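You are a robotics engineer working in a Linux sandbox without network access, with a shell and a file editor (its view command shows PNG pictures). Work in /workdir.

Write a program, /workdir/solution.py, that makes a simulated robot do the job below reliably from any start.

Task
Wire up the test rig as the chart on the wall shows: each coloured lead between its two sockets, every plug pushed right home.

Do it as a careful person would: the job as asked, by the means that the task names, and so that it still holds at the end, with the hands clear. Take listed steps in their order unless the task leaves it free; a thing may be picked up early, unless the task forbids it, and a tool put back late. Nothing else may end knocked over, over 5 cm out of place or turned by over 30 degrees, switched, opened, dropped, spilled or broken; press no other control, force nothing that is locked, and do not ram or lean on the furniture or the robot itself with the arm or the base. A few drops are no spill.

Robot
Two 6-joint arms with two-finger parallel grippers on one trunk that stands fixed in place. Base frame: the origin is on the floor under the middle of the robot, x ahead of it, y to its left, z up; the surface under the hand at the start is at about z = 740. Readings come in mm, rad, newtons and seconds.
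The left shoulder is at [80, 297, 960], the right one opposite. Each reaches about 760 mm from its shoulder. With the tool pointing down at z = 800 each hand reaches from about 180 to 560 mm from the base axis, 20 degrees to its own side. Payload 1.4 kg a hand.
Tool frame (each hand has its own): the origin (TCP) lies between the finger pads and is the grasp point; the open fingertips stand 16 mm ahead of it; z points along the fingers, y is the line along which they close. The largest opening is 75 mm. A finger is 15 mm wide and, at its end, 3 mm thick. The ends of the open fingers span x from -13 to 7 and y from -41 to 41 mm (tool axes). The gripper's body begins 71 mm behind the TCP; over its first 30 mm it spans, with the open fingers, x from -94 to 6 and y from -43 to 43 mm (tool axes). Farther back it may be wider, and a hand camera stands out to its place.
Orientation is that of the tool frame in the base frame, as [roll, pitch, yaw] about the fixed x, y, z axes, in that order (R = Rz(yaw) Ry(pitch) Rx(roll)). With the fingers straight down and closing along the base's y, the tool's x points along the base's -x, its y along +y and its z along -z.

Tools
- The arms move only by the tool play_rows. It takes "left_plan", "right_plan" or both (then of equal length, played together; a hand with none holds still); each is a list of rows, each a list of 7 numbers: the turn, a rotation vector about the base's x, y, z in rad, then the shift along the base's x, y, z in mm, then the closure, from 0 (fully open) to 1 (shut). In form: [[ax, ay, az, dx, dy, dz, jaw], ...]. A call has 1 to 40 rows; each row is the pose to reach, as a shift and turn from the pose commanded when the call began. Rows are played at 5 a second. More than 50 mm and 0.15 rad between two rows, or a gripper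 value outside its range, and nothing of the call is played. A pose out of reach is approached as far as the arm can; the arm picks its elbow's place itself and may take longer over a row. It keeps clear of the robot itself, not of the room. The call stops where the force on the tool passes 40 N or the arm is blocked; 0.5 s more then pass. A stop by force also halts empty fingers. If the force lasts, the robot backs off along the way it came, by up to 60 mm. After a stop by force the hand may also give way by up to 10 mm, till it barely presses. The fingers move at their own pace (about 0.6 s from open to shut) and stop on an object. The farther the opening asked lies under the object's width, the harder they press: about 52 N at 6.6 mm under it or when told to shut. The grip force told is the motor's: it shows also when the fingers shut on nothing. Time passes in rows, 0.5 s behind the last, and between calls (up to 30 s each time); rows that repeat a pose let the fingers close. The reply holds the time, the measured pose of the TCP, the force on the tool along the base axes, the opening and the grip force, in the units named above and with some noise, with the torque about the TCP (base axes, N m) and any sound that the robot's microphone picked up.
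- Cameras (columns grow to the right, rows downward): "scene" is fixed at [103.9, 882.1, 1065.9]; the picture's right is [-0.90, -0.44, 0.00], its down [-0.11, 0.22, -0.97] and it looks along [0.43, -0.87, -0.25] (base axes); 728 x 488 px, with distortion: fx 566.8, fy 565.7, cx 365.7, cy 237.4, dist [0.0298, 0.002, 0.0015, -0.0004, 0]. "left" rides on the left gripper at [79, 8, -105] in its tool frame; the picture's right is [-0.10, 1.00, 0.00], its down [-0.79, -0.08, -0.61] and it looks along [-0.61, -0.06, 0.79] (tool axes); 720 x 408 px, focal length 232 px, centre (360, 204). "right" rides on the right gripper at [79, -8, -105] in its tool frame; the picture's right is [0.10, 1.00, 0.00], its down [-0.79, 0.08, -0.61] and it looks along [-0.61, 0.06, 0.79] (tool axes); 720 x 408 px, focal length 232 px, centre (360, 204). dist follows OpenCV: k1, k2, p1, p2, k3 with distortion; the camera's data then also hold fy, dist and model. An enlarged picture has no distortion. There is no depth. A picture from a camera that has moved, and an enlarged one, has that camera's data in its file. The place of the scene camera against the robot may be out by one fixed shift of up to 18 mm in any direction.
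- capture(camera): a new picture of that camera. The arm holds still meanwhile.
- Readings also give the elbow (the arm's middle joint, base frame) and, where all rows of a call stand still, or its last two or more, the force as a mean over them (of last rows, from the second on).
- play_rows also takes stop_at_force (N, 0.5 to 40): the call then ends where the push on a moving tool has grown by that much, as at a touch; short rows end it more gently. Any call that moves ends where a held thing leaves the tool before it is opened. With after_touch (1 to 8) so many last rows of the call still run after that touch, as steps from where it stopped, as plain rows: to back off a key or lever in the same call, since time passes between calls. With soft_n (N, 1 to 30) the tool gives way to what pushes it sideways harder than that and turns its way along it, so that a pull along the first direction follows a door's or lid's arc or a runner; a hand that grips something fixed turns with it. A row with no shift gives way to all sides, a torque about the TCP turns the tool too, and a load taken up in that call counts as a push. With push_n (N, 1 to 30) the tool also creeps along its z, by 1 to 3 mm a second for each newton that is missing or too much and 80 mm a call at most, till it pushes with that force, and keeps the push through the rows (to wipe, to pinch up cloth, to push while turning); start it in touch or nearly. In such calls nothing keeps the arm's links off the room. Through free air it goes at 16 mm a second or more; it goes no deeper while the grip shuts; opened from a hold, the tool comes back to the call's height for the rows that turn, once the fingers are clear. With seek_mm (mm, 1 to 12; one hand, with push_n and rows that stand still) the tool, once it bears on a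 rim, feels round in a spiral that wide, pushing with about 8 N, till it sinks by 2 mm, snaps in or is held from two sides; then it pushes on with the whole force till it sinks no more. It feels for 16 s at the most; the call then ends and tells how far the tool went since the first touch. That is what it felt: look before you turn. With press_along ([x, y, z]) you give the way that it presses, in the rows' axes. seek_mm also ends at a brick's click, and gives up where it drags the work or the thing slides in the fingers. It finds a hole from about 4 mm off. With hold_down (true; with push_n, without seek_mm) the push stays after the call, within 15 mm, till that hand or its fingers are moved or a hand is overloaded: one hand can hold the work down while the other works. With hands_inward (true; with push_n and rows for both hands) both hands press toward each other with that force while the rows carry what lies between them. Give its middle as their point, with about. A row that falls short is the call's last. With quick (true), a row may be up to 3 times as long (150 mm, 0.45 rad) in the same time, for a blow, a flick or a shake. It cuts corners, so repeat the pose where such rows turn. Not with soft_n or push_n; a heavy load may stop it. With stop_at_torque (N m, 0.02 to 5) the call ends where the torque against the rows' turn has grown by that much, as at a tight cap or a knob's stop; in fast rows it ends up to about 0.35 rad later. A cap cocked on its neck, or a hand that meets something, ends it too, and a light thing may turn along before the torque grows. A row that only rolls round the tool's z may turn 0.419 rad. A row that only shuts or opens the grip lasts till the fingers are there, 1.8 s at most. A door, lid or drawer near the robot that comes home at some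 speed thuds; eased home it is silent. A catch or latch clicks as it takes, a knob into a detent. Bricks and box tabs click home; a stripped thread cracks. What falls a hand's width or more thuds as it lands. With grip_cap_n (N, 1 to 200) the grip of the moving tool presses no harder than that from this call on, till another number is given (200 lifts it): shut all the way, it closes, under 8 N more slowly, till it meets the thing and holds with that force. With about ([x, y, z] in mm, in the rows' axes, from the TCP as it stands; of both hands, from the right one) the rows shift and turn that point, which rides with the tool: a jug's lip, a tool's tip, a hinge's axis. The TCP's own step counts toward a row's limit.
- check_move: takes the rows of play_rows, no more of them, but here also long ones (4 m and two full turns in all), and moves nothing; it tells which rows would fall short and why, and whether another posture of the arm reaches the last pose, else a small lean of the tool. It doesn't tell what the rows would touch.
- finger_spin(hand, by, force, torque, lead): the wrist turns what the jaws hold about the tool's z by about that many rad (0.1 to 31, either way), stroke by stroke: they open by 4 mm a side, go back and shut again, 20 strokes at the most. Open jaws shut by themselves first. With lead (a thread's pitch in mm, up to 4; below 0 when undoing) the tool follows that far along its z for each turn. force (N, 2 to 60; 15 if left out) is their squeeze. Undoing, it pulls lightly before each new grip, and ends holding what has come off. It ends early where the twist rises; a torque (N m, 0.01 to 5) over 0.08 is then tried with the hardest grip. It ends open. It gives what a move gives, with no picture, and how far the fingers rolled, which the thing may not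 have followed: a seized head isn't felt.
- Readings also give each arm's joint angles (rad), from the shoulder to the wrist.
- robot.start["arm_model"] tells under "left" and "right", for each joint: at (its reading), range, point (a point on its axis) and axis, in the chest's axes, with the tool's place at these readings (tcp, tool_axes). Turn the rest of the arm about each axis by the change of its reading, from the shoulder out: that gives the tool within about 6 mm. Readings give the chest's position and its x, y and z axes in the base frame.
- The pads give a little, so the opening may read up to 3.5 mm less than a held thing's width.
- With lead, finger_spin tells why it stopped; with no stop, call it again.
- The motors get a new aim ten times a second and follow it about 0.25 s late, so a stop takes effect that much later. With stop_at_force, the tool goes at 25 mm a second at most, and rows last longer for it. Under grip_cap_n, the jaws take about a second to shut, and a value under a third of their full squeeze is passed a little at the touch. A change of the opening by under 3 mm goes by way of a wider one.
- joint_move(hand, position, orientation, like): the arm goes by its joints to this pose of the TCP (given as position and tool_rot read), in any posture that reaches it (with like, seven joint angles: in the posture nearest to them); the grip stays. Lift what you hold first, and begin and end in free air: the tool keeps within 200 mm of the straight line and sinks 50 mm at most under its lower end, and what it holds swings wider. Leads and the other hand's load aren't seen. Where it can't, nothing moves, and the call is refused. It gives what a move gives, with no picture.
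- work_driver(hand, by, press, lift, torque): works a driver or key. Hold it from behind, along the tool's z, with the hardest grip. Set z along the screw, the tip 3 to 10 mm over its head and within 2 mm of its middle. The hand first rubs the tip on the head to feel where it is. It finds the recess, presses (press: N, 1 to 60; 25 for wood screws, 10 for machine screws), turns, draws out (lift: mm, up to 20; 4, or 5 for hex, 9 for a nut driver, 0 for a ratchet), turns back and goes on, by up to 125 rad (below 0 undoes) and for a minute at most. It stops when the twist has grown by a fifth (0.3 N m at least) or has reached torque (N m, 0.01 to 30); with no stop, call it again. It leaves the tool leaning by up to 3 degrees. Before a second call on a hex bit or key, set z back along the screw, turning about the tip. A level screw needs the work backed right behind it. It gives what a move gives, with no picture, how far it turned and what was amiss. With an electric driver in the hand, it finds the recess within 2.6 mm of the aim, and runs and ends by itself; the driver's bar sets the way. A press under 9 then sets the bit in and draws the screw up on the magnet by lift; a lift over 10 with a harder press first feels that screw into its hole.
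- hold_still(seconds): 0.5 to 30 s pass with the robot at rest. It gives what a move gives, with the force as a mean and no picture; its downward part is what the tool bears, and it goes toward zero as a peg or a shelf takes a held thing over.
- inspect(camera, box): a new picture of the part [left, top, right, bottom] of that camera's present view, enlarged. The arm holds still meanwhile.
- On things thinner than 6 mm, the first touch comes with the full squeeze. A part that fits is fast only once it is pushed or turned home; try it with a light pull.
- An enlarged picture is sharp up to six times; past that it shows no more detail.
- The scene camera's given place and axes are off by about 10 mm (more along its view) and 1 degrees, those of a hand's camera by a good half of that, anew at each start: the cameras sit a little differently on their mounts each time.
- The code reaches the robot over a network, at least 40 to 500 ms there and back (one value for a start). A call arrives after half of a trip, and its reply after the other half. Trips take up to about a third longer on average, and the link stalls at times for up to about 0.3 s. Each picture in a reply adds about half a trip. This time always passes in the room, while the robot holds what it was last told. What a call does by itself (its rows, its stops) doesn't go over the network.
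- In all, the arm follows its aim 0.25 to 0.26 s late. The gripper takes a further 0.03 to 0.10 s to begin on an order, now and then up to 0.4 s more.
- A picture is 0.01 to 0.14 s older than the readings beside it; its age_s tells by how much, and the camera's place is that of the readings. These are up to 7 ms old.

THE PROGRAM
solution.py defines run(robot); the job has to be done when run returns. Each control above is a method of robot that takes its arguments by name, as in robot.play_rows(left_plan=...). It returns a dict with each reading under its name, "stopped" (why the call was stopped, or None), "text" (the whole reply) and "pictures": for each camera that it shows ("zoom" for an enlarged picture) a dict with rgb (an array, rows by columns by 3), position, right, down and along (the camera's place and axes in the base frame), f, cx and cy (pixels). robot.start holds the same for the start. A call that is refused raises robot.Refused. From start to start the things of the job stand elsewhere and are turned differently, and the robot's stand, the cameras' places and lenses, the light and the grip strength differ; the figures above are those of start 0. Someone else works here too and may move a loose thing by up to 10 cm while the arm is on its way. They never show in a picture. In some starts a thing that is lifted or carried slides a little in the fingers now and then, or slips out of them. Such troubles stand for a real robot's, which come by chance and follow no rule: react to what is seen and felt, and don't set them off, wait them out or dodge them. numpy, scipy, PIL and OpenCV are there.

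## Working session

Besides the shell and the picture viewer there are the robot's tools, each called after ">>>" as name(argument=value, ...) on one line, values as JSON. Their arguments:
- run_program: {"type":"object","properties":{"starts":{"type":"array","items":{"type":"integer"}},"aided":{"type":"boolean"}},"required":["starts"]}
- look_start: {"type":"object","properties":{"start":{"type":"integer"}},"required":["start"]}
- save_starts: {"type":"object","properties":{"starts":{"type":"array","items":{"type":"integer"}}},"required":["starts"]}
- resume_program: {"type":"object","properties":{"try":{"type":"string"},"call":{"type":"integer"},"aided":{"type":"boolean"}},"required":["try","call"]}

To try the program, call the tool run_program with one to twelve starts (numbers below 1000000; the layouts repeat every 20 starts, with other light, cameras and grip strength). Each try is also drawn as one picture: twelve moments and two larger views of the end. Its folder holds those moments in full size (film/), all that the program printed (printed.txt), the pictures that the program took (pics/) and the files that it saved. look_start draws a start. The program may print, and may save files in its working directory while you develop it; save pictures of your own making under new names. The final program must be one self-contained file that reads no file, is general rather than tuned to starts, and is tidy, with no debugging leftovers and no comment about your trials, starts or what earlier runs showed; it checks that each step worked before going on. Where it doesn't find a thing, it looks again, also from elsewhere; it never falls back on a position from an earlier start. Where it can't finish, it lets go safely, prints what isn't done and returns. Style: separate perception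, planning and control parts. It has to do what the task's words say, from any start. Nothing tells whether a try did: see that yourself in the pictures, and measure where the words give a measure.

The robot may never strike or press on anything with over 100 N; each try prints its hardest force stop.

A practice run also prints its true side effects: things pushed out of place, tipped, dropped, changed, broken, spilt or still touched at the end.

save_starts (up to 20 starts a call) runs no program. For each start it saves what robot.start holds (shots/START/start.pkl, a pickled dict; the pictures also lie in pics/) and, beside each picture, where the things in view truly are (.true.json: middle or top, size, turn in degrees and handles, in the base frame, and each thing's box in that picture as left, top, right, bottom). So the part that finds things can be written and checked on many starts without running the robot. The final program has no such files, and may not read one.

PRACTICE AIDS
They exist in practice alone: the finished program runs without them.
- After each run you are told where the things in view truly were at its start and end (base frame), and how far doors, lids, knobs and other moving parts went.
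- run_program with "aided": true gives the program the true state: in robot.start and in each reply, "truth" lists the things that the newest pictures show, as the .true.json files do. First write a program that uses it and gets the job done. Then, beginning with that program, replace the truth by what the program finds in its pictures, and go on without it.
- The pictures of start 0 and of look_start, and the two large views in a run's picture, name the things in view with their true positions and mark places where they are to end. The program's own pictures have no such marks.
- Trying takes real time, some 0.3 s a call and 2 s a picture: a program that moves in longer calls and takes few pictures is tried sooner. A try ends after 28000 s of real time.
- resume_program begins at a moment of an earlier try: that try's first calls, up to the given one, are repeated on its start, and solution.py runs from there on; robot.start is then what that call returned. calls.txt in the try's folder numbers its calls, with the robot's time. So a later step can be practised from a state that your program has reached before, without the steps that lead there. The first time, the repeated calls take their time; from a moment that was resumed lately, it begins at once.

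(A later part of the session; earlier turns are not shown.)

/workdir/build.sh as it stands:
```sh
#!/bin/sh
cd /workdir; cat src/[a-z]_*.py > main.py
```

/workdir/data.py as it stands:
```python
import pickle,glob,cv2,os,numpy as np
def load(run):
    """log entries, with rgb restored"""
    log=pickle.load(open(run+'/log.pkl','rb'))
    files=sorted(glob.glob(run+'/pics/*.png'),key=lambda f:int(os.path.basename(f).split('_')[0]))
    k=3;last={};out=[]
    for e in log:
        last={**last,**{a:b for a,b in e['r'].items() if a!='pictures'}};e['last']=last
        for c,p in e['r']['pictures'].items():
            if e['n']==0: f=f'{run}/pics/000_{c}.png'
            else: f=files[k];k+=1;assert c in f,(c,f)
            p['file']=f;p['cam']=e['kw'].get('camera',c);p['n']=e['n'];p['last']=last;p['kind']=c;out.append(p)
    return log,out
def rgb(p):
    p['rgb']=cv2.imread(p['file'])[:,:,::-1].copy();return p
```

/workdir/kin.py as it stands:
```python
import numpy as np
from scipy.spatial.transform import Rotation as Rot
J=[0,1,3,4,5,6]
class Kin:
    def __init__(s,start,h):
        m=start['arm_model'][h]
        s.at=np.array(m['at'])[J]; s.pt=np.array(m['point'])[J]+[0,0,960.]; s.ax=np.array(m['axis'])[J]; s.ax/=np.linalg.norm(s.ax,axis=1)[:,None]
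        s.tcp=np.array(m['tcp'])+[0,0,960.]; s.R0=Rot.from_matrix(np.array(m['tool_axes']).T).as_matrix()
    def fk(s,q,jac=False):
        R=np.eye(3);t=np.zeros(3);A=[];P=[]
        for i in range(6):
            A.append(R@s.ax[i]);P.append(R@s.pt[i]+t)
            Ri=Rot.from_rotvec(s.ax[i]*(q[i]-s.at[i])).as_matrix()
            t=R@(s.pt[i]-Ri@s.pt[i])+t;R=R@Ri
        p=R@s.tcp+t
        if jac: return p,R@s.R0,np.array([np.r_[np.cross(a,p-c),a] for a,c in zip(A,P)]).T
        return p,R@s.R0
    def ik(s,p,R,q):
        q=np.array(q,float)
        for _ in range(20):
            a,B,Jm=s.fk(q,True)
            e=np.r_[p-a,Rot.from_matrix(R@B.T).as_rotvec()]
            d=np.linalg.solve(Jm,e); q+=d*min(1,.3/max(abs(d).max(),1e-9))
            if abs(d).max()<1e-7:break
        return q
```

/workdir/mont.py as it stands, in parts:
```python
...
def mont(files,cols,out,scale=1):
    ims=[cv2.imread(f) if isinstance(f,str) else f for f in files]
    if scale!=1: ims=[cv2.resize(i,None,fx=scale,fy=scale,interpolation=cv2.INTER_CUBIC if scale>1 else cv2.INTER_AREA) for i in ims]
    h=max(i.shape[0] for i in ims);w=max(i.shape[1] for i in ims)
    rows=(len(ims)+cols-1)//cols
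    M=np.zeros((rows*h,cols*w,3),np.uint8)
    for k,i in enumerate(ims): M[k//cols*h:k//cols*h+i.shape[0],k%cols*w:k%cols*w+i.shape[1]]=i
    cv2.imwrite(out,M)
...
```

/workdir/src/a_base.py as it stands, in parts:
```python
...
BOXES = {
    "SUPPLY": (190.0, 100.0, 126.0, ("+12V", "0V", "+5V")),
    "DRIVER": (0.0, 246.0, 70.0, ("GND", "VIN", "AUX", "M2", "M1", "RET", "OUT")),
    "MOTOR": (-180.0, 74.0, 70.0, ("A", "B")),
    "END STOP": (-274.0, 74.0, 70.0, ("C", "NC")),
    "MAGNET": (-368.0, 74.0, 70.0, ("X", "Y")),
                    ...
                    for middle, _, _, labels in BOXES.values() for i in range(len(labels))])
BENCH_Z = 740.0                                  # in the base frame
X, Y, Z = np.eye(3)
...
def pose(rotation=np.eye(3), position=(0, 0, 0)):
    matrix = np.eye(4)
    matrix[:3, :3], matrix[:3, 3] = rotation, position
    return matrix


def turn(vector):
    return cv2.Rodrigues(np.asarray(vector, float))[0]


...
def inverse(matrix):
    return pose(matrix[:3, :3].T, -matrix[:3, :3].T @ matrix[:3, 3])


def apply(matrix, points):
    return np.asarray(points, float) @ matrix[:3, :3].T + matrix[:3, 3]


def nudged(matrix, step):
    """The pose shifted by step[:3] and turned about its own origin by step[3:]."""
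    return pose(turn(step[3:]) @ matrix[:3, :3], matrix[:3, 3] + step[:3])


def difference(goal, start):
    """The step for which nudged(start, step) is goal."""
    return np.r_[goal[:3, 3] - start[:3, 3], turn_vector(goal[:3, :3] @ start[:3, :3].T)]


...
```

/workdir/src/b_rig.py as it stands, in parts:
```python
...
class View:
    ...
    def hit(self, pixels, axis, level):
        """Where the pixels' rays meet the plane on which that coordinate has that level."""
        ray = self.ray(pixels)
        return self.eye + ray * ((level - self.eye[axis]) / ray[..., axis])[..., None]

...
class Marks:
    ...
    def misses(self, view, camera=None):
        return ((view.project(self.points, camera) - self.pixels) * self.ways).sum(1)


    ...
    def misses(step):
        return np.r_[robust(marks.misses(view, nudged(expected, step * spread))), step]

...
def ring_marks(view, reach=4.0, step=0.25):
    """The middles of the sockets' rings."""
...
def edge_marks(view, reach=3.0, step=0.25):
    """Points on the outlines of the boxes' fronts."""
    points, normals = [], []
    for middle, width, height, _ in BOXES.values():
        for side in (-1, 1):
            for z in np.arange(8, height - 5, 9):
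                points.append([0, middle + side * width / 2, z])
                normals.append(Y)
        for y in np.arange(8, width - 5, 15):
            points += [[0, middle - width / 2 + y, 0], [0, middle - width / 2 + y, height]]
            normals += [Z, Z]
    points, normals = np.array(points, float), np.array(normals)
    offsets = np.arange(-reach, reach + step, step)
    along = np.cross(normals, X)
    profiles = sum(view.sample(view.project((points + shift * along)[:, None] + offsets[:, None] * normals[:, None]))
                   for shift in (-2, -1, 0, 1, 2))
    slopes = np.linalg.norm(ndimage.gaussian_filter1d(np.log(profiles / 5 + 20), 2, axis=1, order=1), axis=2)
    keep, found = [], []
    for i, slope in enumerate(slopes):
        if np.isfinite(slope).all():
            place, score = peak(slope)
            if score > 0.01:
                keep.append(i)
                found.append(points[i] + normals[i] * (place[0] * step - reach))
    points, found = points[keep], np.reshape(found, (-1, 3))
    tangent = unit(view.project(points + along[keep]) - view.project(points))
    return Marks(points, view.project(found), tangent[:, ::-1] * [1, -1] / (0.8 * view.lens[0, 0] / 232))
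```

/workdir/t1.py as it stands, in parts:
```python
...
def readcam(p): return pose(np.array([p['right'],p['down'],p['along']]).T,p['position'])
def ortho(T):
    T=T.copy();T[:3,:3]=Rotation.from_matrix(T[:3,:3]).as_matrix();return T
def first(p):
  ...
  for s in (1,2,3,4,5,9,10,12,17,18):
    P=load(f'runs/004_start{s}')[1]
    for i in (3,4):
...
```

View /workdir/v/a.png

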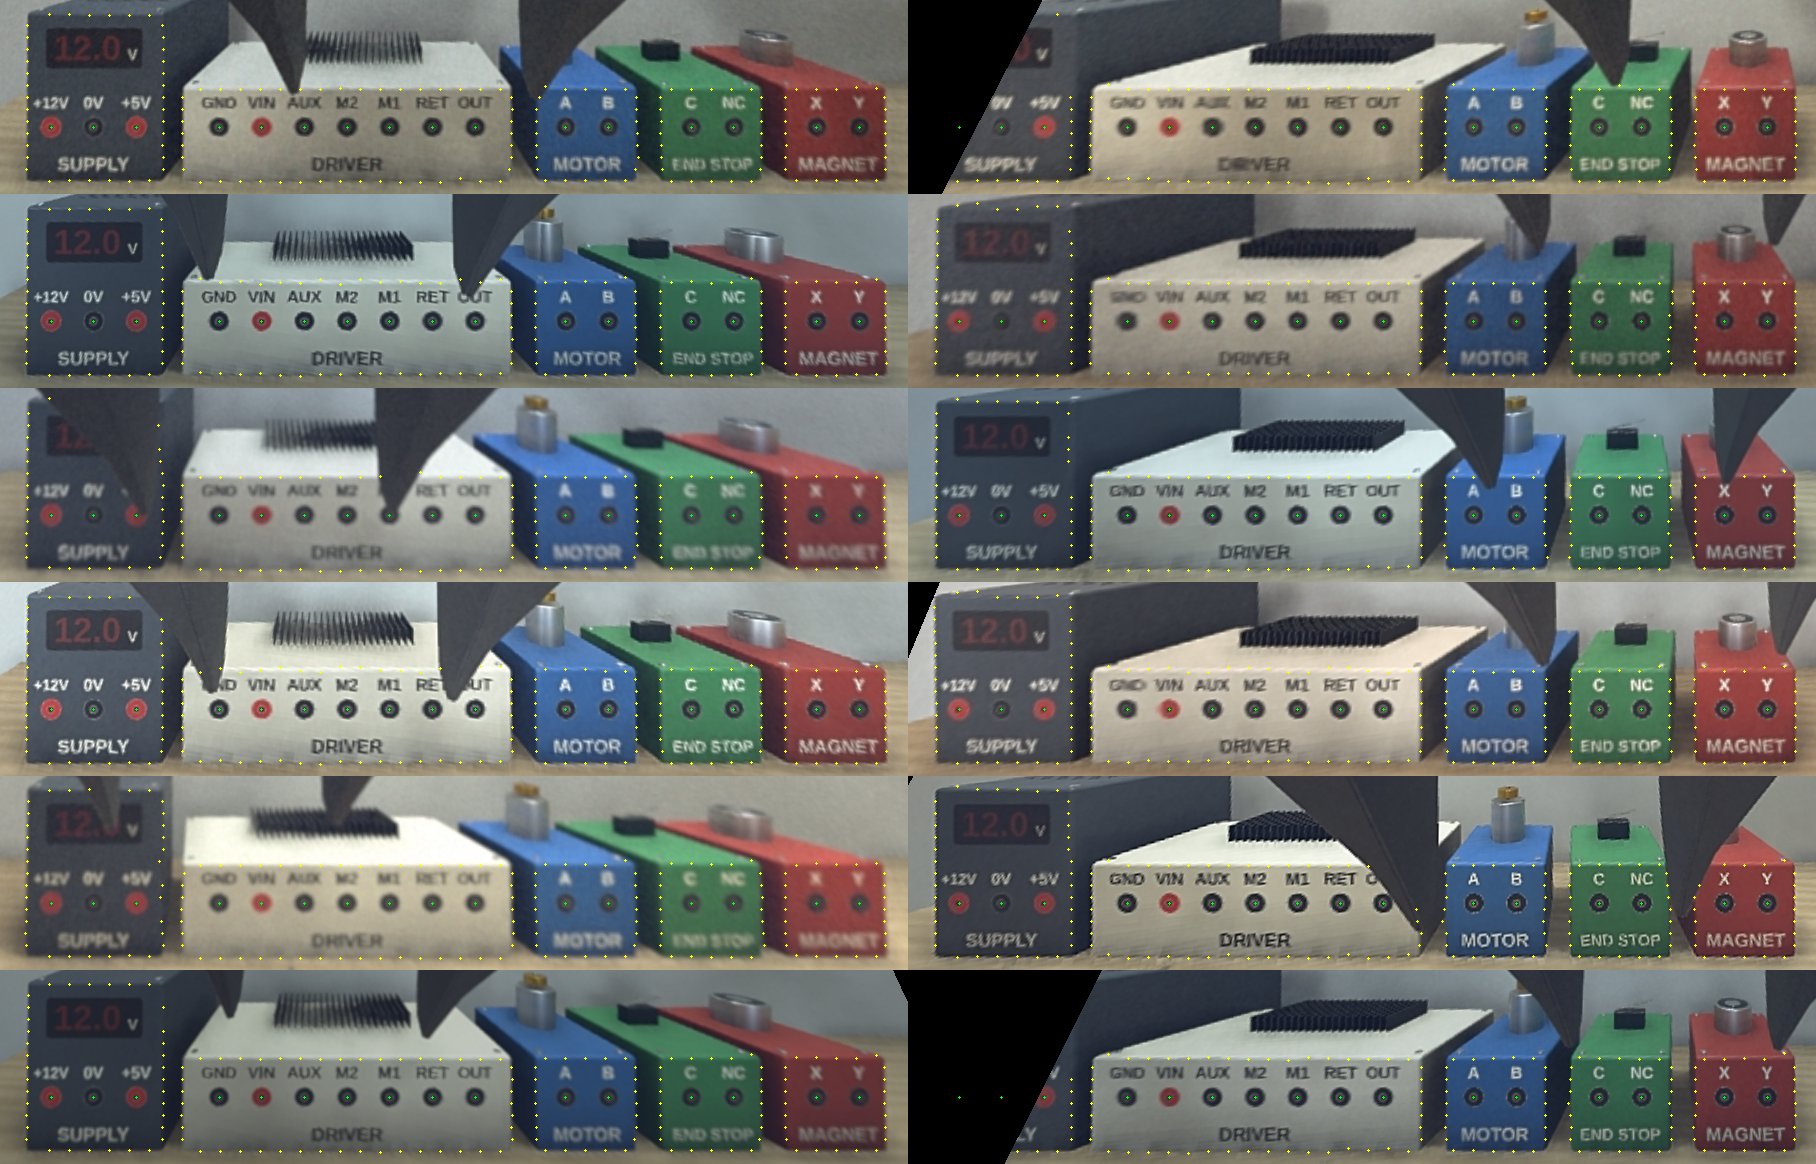

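```bash
cd /workdir; python3 - <<'E'
s=open('src/b_rig.py').read()
s=s.replace("points.append([0, middle + side * width / 2, z])","points.append([EDGE_DEPTH, middle + side * width / 2, z])").replace("[[0, middle - width / 2 + y, 0], [0, middle - width / 2 + y, height]]","[[EDGE_DEPTH, middle - width / 2 + y, z] for z in (0, height)]")
open('src/b_rig.py','w').write(s)
s=open('src/a_base.py').read()
s=s.replace("100.0, 126.0","102.0, 125.0").replace("246.0, 70.0","248.0, 69.0").replace("74.0, 70.0","75.0, 69.0")
s=s.replace("BENCH_Z =","EDGE_DEPTH = 1.0                                 # the rounded edges lie this far behind the rings\nBENCH_Z =")
open('src/a_base.py','w').write(s)
E
./build.sh; cat > t2.py <<'E'
from t1 import *
from kin import Kin,J
def mask(v):
    pass
out={}
for run in ['runs/003_start0']+[f'runs/004_start{s}' for s in (1,2,3,4,5,9,10,12,17,18)]:
    log,P=load(run);prev={}
    for p in P:
        if p['kind'] not in('left','right'): continue
        h=p['kind'];c=ortho(readcam(p))
        try: v=first(p)
        except Exception as e: v=None
        if v is None: continue
        r=ring_marks(v);good=(abs(r.misses(v))<1.5).sum()//2
        if good<8: continue
        e=edge_marks(v);E=np.c_[e.points,v.hit(e.pixels,0,1)-e.points]
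        out.setdefault((run,h),[]).append(dict(n=p['n'],cam=v.camera,read=c,last=p['last'],start=log[0]['r'],E=E,good=good))
pickle.dump(out,open('poses.pkl','wb'))
print({k:len(v) for k,v in out.items()})
for lo,hi in((0,140),(140,200),(200,500)):
  E=np.concatenate([d['E'] for v in out.values() for d in v if lo<d['cam'][2,3]<hi]);print(lo,hi,len(E))
  for b,(m,w,h,_) in BOXES.items():
    ins=abs(E[:,1]-m)<w/2-1
    print(b,[ (np.median(E[k,c]).round(2),E[k,c].std().round(2)) for k,c in [(E[:,1]==m+w/2,4),(E[:,1]==m-w/2,4),(ins&(E[:,2]==0),5),(ins&(E[:,2]==h),5)]])
E
python3 t2.py | sed 's/np.float64//g;s/runs.00._//g'
cat > t3.py <<'E'
from t1 import *
from kin import Kin,J
out=pickle.load(open('poses.pkl','rb'))
for (run,h),D in out.items():
    K=Kin(D[0]['start'],h)
    for d in D:
        l=d['last'];T=pose(Rotation.from_euler('xyz',l[h+'_tool_rot']).as_matrix(),l[h+'_position'])
        d['T']=T;d['q']=K.ik(T[:3,3],T[:3,:3],np.array(l[h+'_joint angles'])[J]);d['M']=inverse(T)@d['read']
    M0=D[0]['M'].copy();M0[:3,3]=[79,8 if h=='left' else -8,-105]
    def res(x,full=False):
        B=pose(turn([0,0,x[2]]),[x[0],x[1],740]);M=nudged(M0,x[3:9]);r=[]
        for d in D:
            p,R=K.fk(d['q']+x[9:15]);C=inverse(B)@pose(R,p)@M
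            e=difference(C,d['cam'])
            P=np.array([0,d['cam'][1,3],40]);pe=apply(C@inverse(d['cam']),P)-P
            r.append(np.r_[pe,np.degrees(e[3:])*[4,2,4]] if not full else np.r_[pe,np.degrees(e[3:])])
        if full: return np.array(r)
        return np.r_[np.concatenate(r),x[3:6]/10,x[6:9]/.012,x[9:15]/.05]
    o=least_squares(res,np.r_[550,150,np.zeros(13)]);x=o.x
    print(run[-8:],h,len(D),x[:2],np.degrees(x[2]).round(1),x[3:6],np.degrees(x[6:9]),np.degrees(x[9:]),'rms',res(x,True).std(0))
    if 'start0' in run: print(res(x,True))
E
python3 t3.py
```

```text
{('start0', 'right'): 6, ('start0', 'left'): 11, ('start1', 'right'): 4, ('start1', 'left'): 3, ('start2', 'right'): 5, ('start2', 'left'): 4, ('start3', 'left'): 3, ('start3', 'right'): 4, ('start4', 'right'): 5, ('start4', 'left'): 2, ('start5', 'left'): 3, ('start5', 'right'): 3, ('start9', 'right'): 5, ('start9', 'left'): 4, ('start10', 'left'): 3, ('start10', 'right'): 4, ('start12', 'left'): 3, ('start12', 'right'): 3, ('start17', 'left'): 4, ('start17', 'right'): 3, ('start18', 'left'): 4, ('start18', 'right'): 3}
0 140 3591
SUPPLY [((-0.04), (0.41)), ((-0.66), (1.07)), ((-0.71), (0.25)), ((0.65), (0.59))]
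DRIVER [((-0.17), (0.58)), ((0.06), (0.76)), ((-0.6), (0.8)), ((-1.28), (1.29))]
MOTOR [((0.21), (0.62)), ((-0.07), (0.91)), ((-0.64), (0.37)), ((-1.07), (1.26))]
END STOP [((0.61), (0.75)), ((-0.16), (0.66)), ((-0.72), (0.34)), ((-0.67), (1.24))]
MAGNET [((1.05), (0.75)), ((0.54), (0.46)), ((-0.56), (0.35)), ((-0.2), (1.08))]
140 200 3043
SUPPLY [((-0.03), (0.83)), ((-0.9), (0.9)), ((-0.69), (0.55)), ((0.13), (1.36))]
DRIVER [((0.52), (0.76)), ((-0.15), (0.67)), ((-0.04), (0.95)), ((-1.05), (1.45))]
MOTOR [((0.36), (0.8)), ((0.01), (0.62)), ((-0.44), (0.35)), ((-1.33), (1.13))]
END STOP [((0.38), (0.83)), ((-0.14), (0.74)), ((-0.72), (0.33)), ((-1.22), (1.16))]
MAGNET [((0.53), (0.74)), ((0.38), (0.5)), ((-0.45), (0.27)), ((-1.03), (1.33))]
200 500 5093
SUPPLY [((-0.13), (0.74)), ((-0.69), (0.97)), ((-0.66), (0.69)), ((-1.38), (1.2))]
DRIVER [((0.09), (0.91)), ((-0.21), (0.91)), ((-0.86), (1.02)), ((-1.39), (1.37))]
MOTOR [((0.6), (0.93)), ((-0.23), (0.82)), ((-0.44), (0.72)), ((-1.24), (1.18))]
END STOP [((0.84), (0.82)), ((-0.45), (0.98)), ((-0.78), (0.63)), ((-0.99), (1.16))]
MAGNET [((1.15), (0.97)), ((0.83), (0.57)), ((-0.43), (0.76)), ((-0.79), (1.11))]
3_start0 right 6 [547.64 199.93] 0.0 [ 11.4  -34.29   4.14] [ 0.65 -1.48  0.23] [ 0.    0.63 -1.91  1.12 -1.82 -1.86] rms [ 1.79 10.87  1.03  0.19  0.33  0.26]
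[[  0.28   4.99  -0.5   -0.45  -0.44   0.39]
 [  1.63   4.88  -0.93  -0.42   0.28  -0.26]
 [  1.69 -23.98  -1.14  -0.35   0.46  -0.15]
 [ -2.16   5.86   0.74  -0.29   0.4   -0.37]
 [  1.27   7.08   0.75   0.11   0.55  -0.25]
 [ -2.71   1.16   1.7   -0.14   0.18  -0.38]]
3_start0 left 11 [549.88 226.93] -0.6 [-4.53 -3.21  0.47] [ 0.5  -1.14 -0.11] [ 0.    0.27  0.55 -1.18 -2.68  2.44] rms [0.95 1.13 0.68 0.15 0.4  0.15]
[[ 0.81 -1.74 -0.52 -0.13  0.69 -0.18]
 [ 0.88  0.44 -0.41  0.06 -0.11 -0.06]
 [ 0.25  0.41  0.18  0.08  0.52 -0.03]
 [-0.87  0.48  0.2  -0.44 -0.29  0.11]
 [-0.88 -0.29 -0.97  0.01  0.15  0.01]
 [-0.91 -0.07 -0.52 -0.03 -0.05  0.12]
 [-0.95 -1.93  0.42 -0.18  1.06 -0.18]
 [-0.94 -0.76  1.79  0.07  0.76  0.06]
 [ 1.43  1.87  0.04 -0.12  0.36  0.37]
 [ 1.44  0.01 -0.06  0.05  0.33 -0.01]
 [-0.26  1.58  0.21  0.03 -0.    0.11]]
4_start1 right 4 [537.94 238.54] -0.2 [ 7.97  0.57 -0.2 ] [-0.21 -0.78  0.05] [0.   0.12 0.88 1.8  0.66 1.  ] rms [0.48 0.34 0.23 0.07 0.65 0.11]
4_start1 left 3 [533.99 233.88] 0.1 [ 4.1  -0.68  0.51] [ 0.33 -0.26  0.01] [ 0.    0.81  0.34  1.62  0.25 -0.05] rms [0.36 0.48 0.31 0.12 0.23 0.19]
4_start2 right 5 [555.89 185.52] 0.3 [5.08 3.84 2.45] [-0.52 -1.44 -0.16] [ 0.    0.85 -0.83 -1.21  1.12 -2.09] rms [0.48 0.95 0.88 0.16 0.61 0.1 ]
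4_start2 left 4 [530.92 187.97] 0.0 [ 1.73 -5.35 20.44] [0.2  0.01 0.16] [ 0.    0.07  1.01  1.99  1.05 -1.76] rms [0.79 0.34 0.21 0.08 0.25 0.08]
4_start3 left 3 [528.92 142.49] -0.1 [-2.71 -0.26 -4.41] [ 0.04 -0.98 -0.09] [ 0.    0.06  1.24  2.68 -0.22  1.57] rms [0.33 1.29 0.46 0.04 0.89 0.14]
4_start3 right 4 [537.13 140.44] 0.3 [ 1.56  1.84 -3.78] [ 0.23 -0.55 -0.03] [ 0.    0.11  0.9   1.43  0.13 -0.17] rms [0.2  0.54 0.86 0.16 0.25 0.14]
4_start4 right 5 [545.96 183.58] -0.2 [4.22 0.86 3.38] [ 0.49 -0.79 -0.1 ] [-0.    0.61 -0.16  1.07  0.97 -1.46] rms [0.47 0.68 0.4  0.1  0.24 0.1 ]
4_start4 left 2 [527.25 188.68] -0.4 [ 4.76 -0.43 -6.5 ] [-0.35 -0.07  0.05] [ 0.    0.19  1.83  1.44 -0.26 -0.78] rms [0.1  0.04 0.11 0.01 0.71 0.07]
4_start5 left 3 [538.61 117.96] -0.3 [-5.4   6.91 -6.64] [ 0.16 -2.57 -0.09] [ 0.   -4.33  7.29 -3.06  1.77  0.23] rms [1.46 7.57 5.06 0.66 0.63 0.08]
4_start5 right 3 [504.66  92.59] 0.9 [6.79 0.59 8.9 ] [ 0.85 -1.23 -0.15] [ 0.   -0.74  2.45  2.99 -2.11 -2.46] rms [0.41 0.46 0.19 0.26 0.97 0.13]
4_start9 right 5 [496.52 188.66] 0.2 [-3.98  6.5   5.66] [-0.16 -1.    0.01] [0.   0.34 0.21 0.15 0.59 1.31] rms [0.55 1.34 0.37 0.13 0.36 0.2 ]
4_start9 left 4 [480.43 198.96] 0.5 [-0.85  0.18  1.54] [ 0.06 -0.5   0.14] [-0.    0.39  0.98  2.87  3.12 -2.52] rms [0.19 0.5  0.1  0.09 0.26 0.05]
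_start10 left 3 [540.16 102.77] 1.1 [-2.22  0.19  2.12] [ 0.06 -0.76 -0.11] [-0.   -0.56  1.48  0.85  3.04  1.77] rms [0.38 0.57 0.22 0.07 0.21 0.05]
_start10 right 4 [541.48  89.23] 0.0 [0.04 7.33 8.49] [ 0.68 -0.23  0.01] [ 0.   -0.47  1.22  0.64  0.87  1.41] rms [0.36 0.53 0.35 0.21 0.63 0.05]
_start12 left 3 [553.08  89.48] -0.1 [-2.95 -0.27 -1.2 ] [-0.21 -1.08  0.05] [-0.    0.35  1.22 -2.11  0.25 -0.93] rms [0.73 0.46 0.42 0.05 0.14 0.12]
_start12 right 3 [530.7   82.45] 0.2 [5.57 0.39 0.79] [ 0.59 -0.95 -0.05] [ 0.   -0.78  0.87  3.8   1.53 -0.71] rms [0.21 0.6  0.62 0.11 0.76 0.03]
_start17 left 4 [501.1  186.73] -0.2 [ 4.18 -1.16 -9.62] [ 0.44 -0.47 -0.12] [-0.    0.81 -0.17 -1.04 -0.29  2.35] rms [0.35 0.42 0.19 0.07 0.43 0.16]
_start17 right 3 [486.46 188.2 ] -0.5 [-1.01 -1.36  1.16] [-0.24 -0.56 -0.13] [ 0.    0.03  1.37  1.86  0.77 -2.53] rms [0.68 1.22 0.24 0.03 0.31 0.08]
_start18 left 4 [553.78  78.08] -2.1 [ -0.03   4.54 -14.77] [-0.2   0.21 -0.08] [ 0.    1.46 -0.07 -4.01 -2.34  0.65] rms [1.01 0.72 1.96 0.24 0.42 0.09]
_start18 right 3 [535.25  77.86] -0.5 [ 3.39  0.55 -2.22] [ 0.37 -0.84 -0.11] [ 0.   -0.85  1.75  2.22  1.15 -1.85] rms [0.33 0.58 0.49 0.05 0.12 0.17]
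```

```bash
cd /workdir; python3 - <<'E'
from data import *;from mont import mont
F=[]
for s in (2,9,18):
    P=load(f'runs/004_start{s}')[1];F+=[P[5]['file'],P[6]['file']]
F=[np.clip(255*(cv2.imread(f)/255.)**.6,0,255).astype(np.uint8) for f in F]
mont(F,2,'v/a.png',1.2)
E
```

```text
(no output)
```

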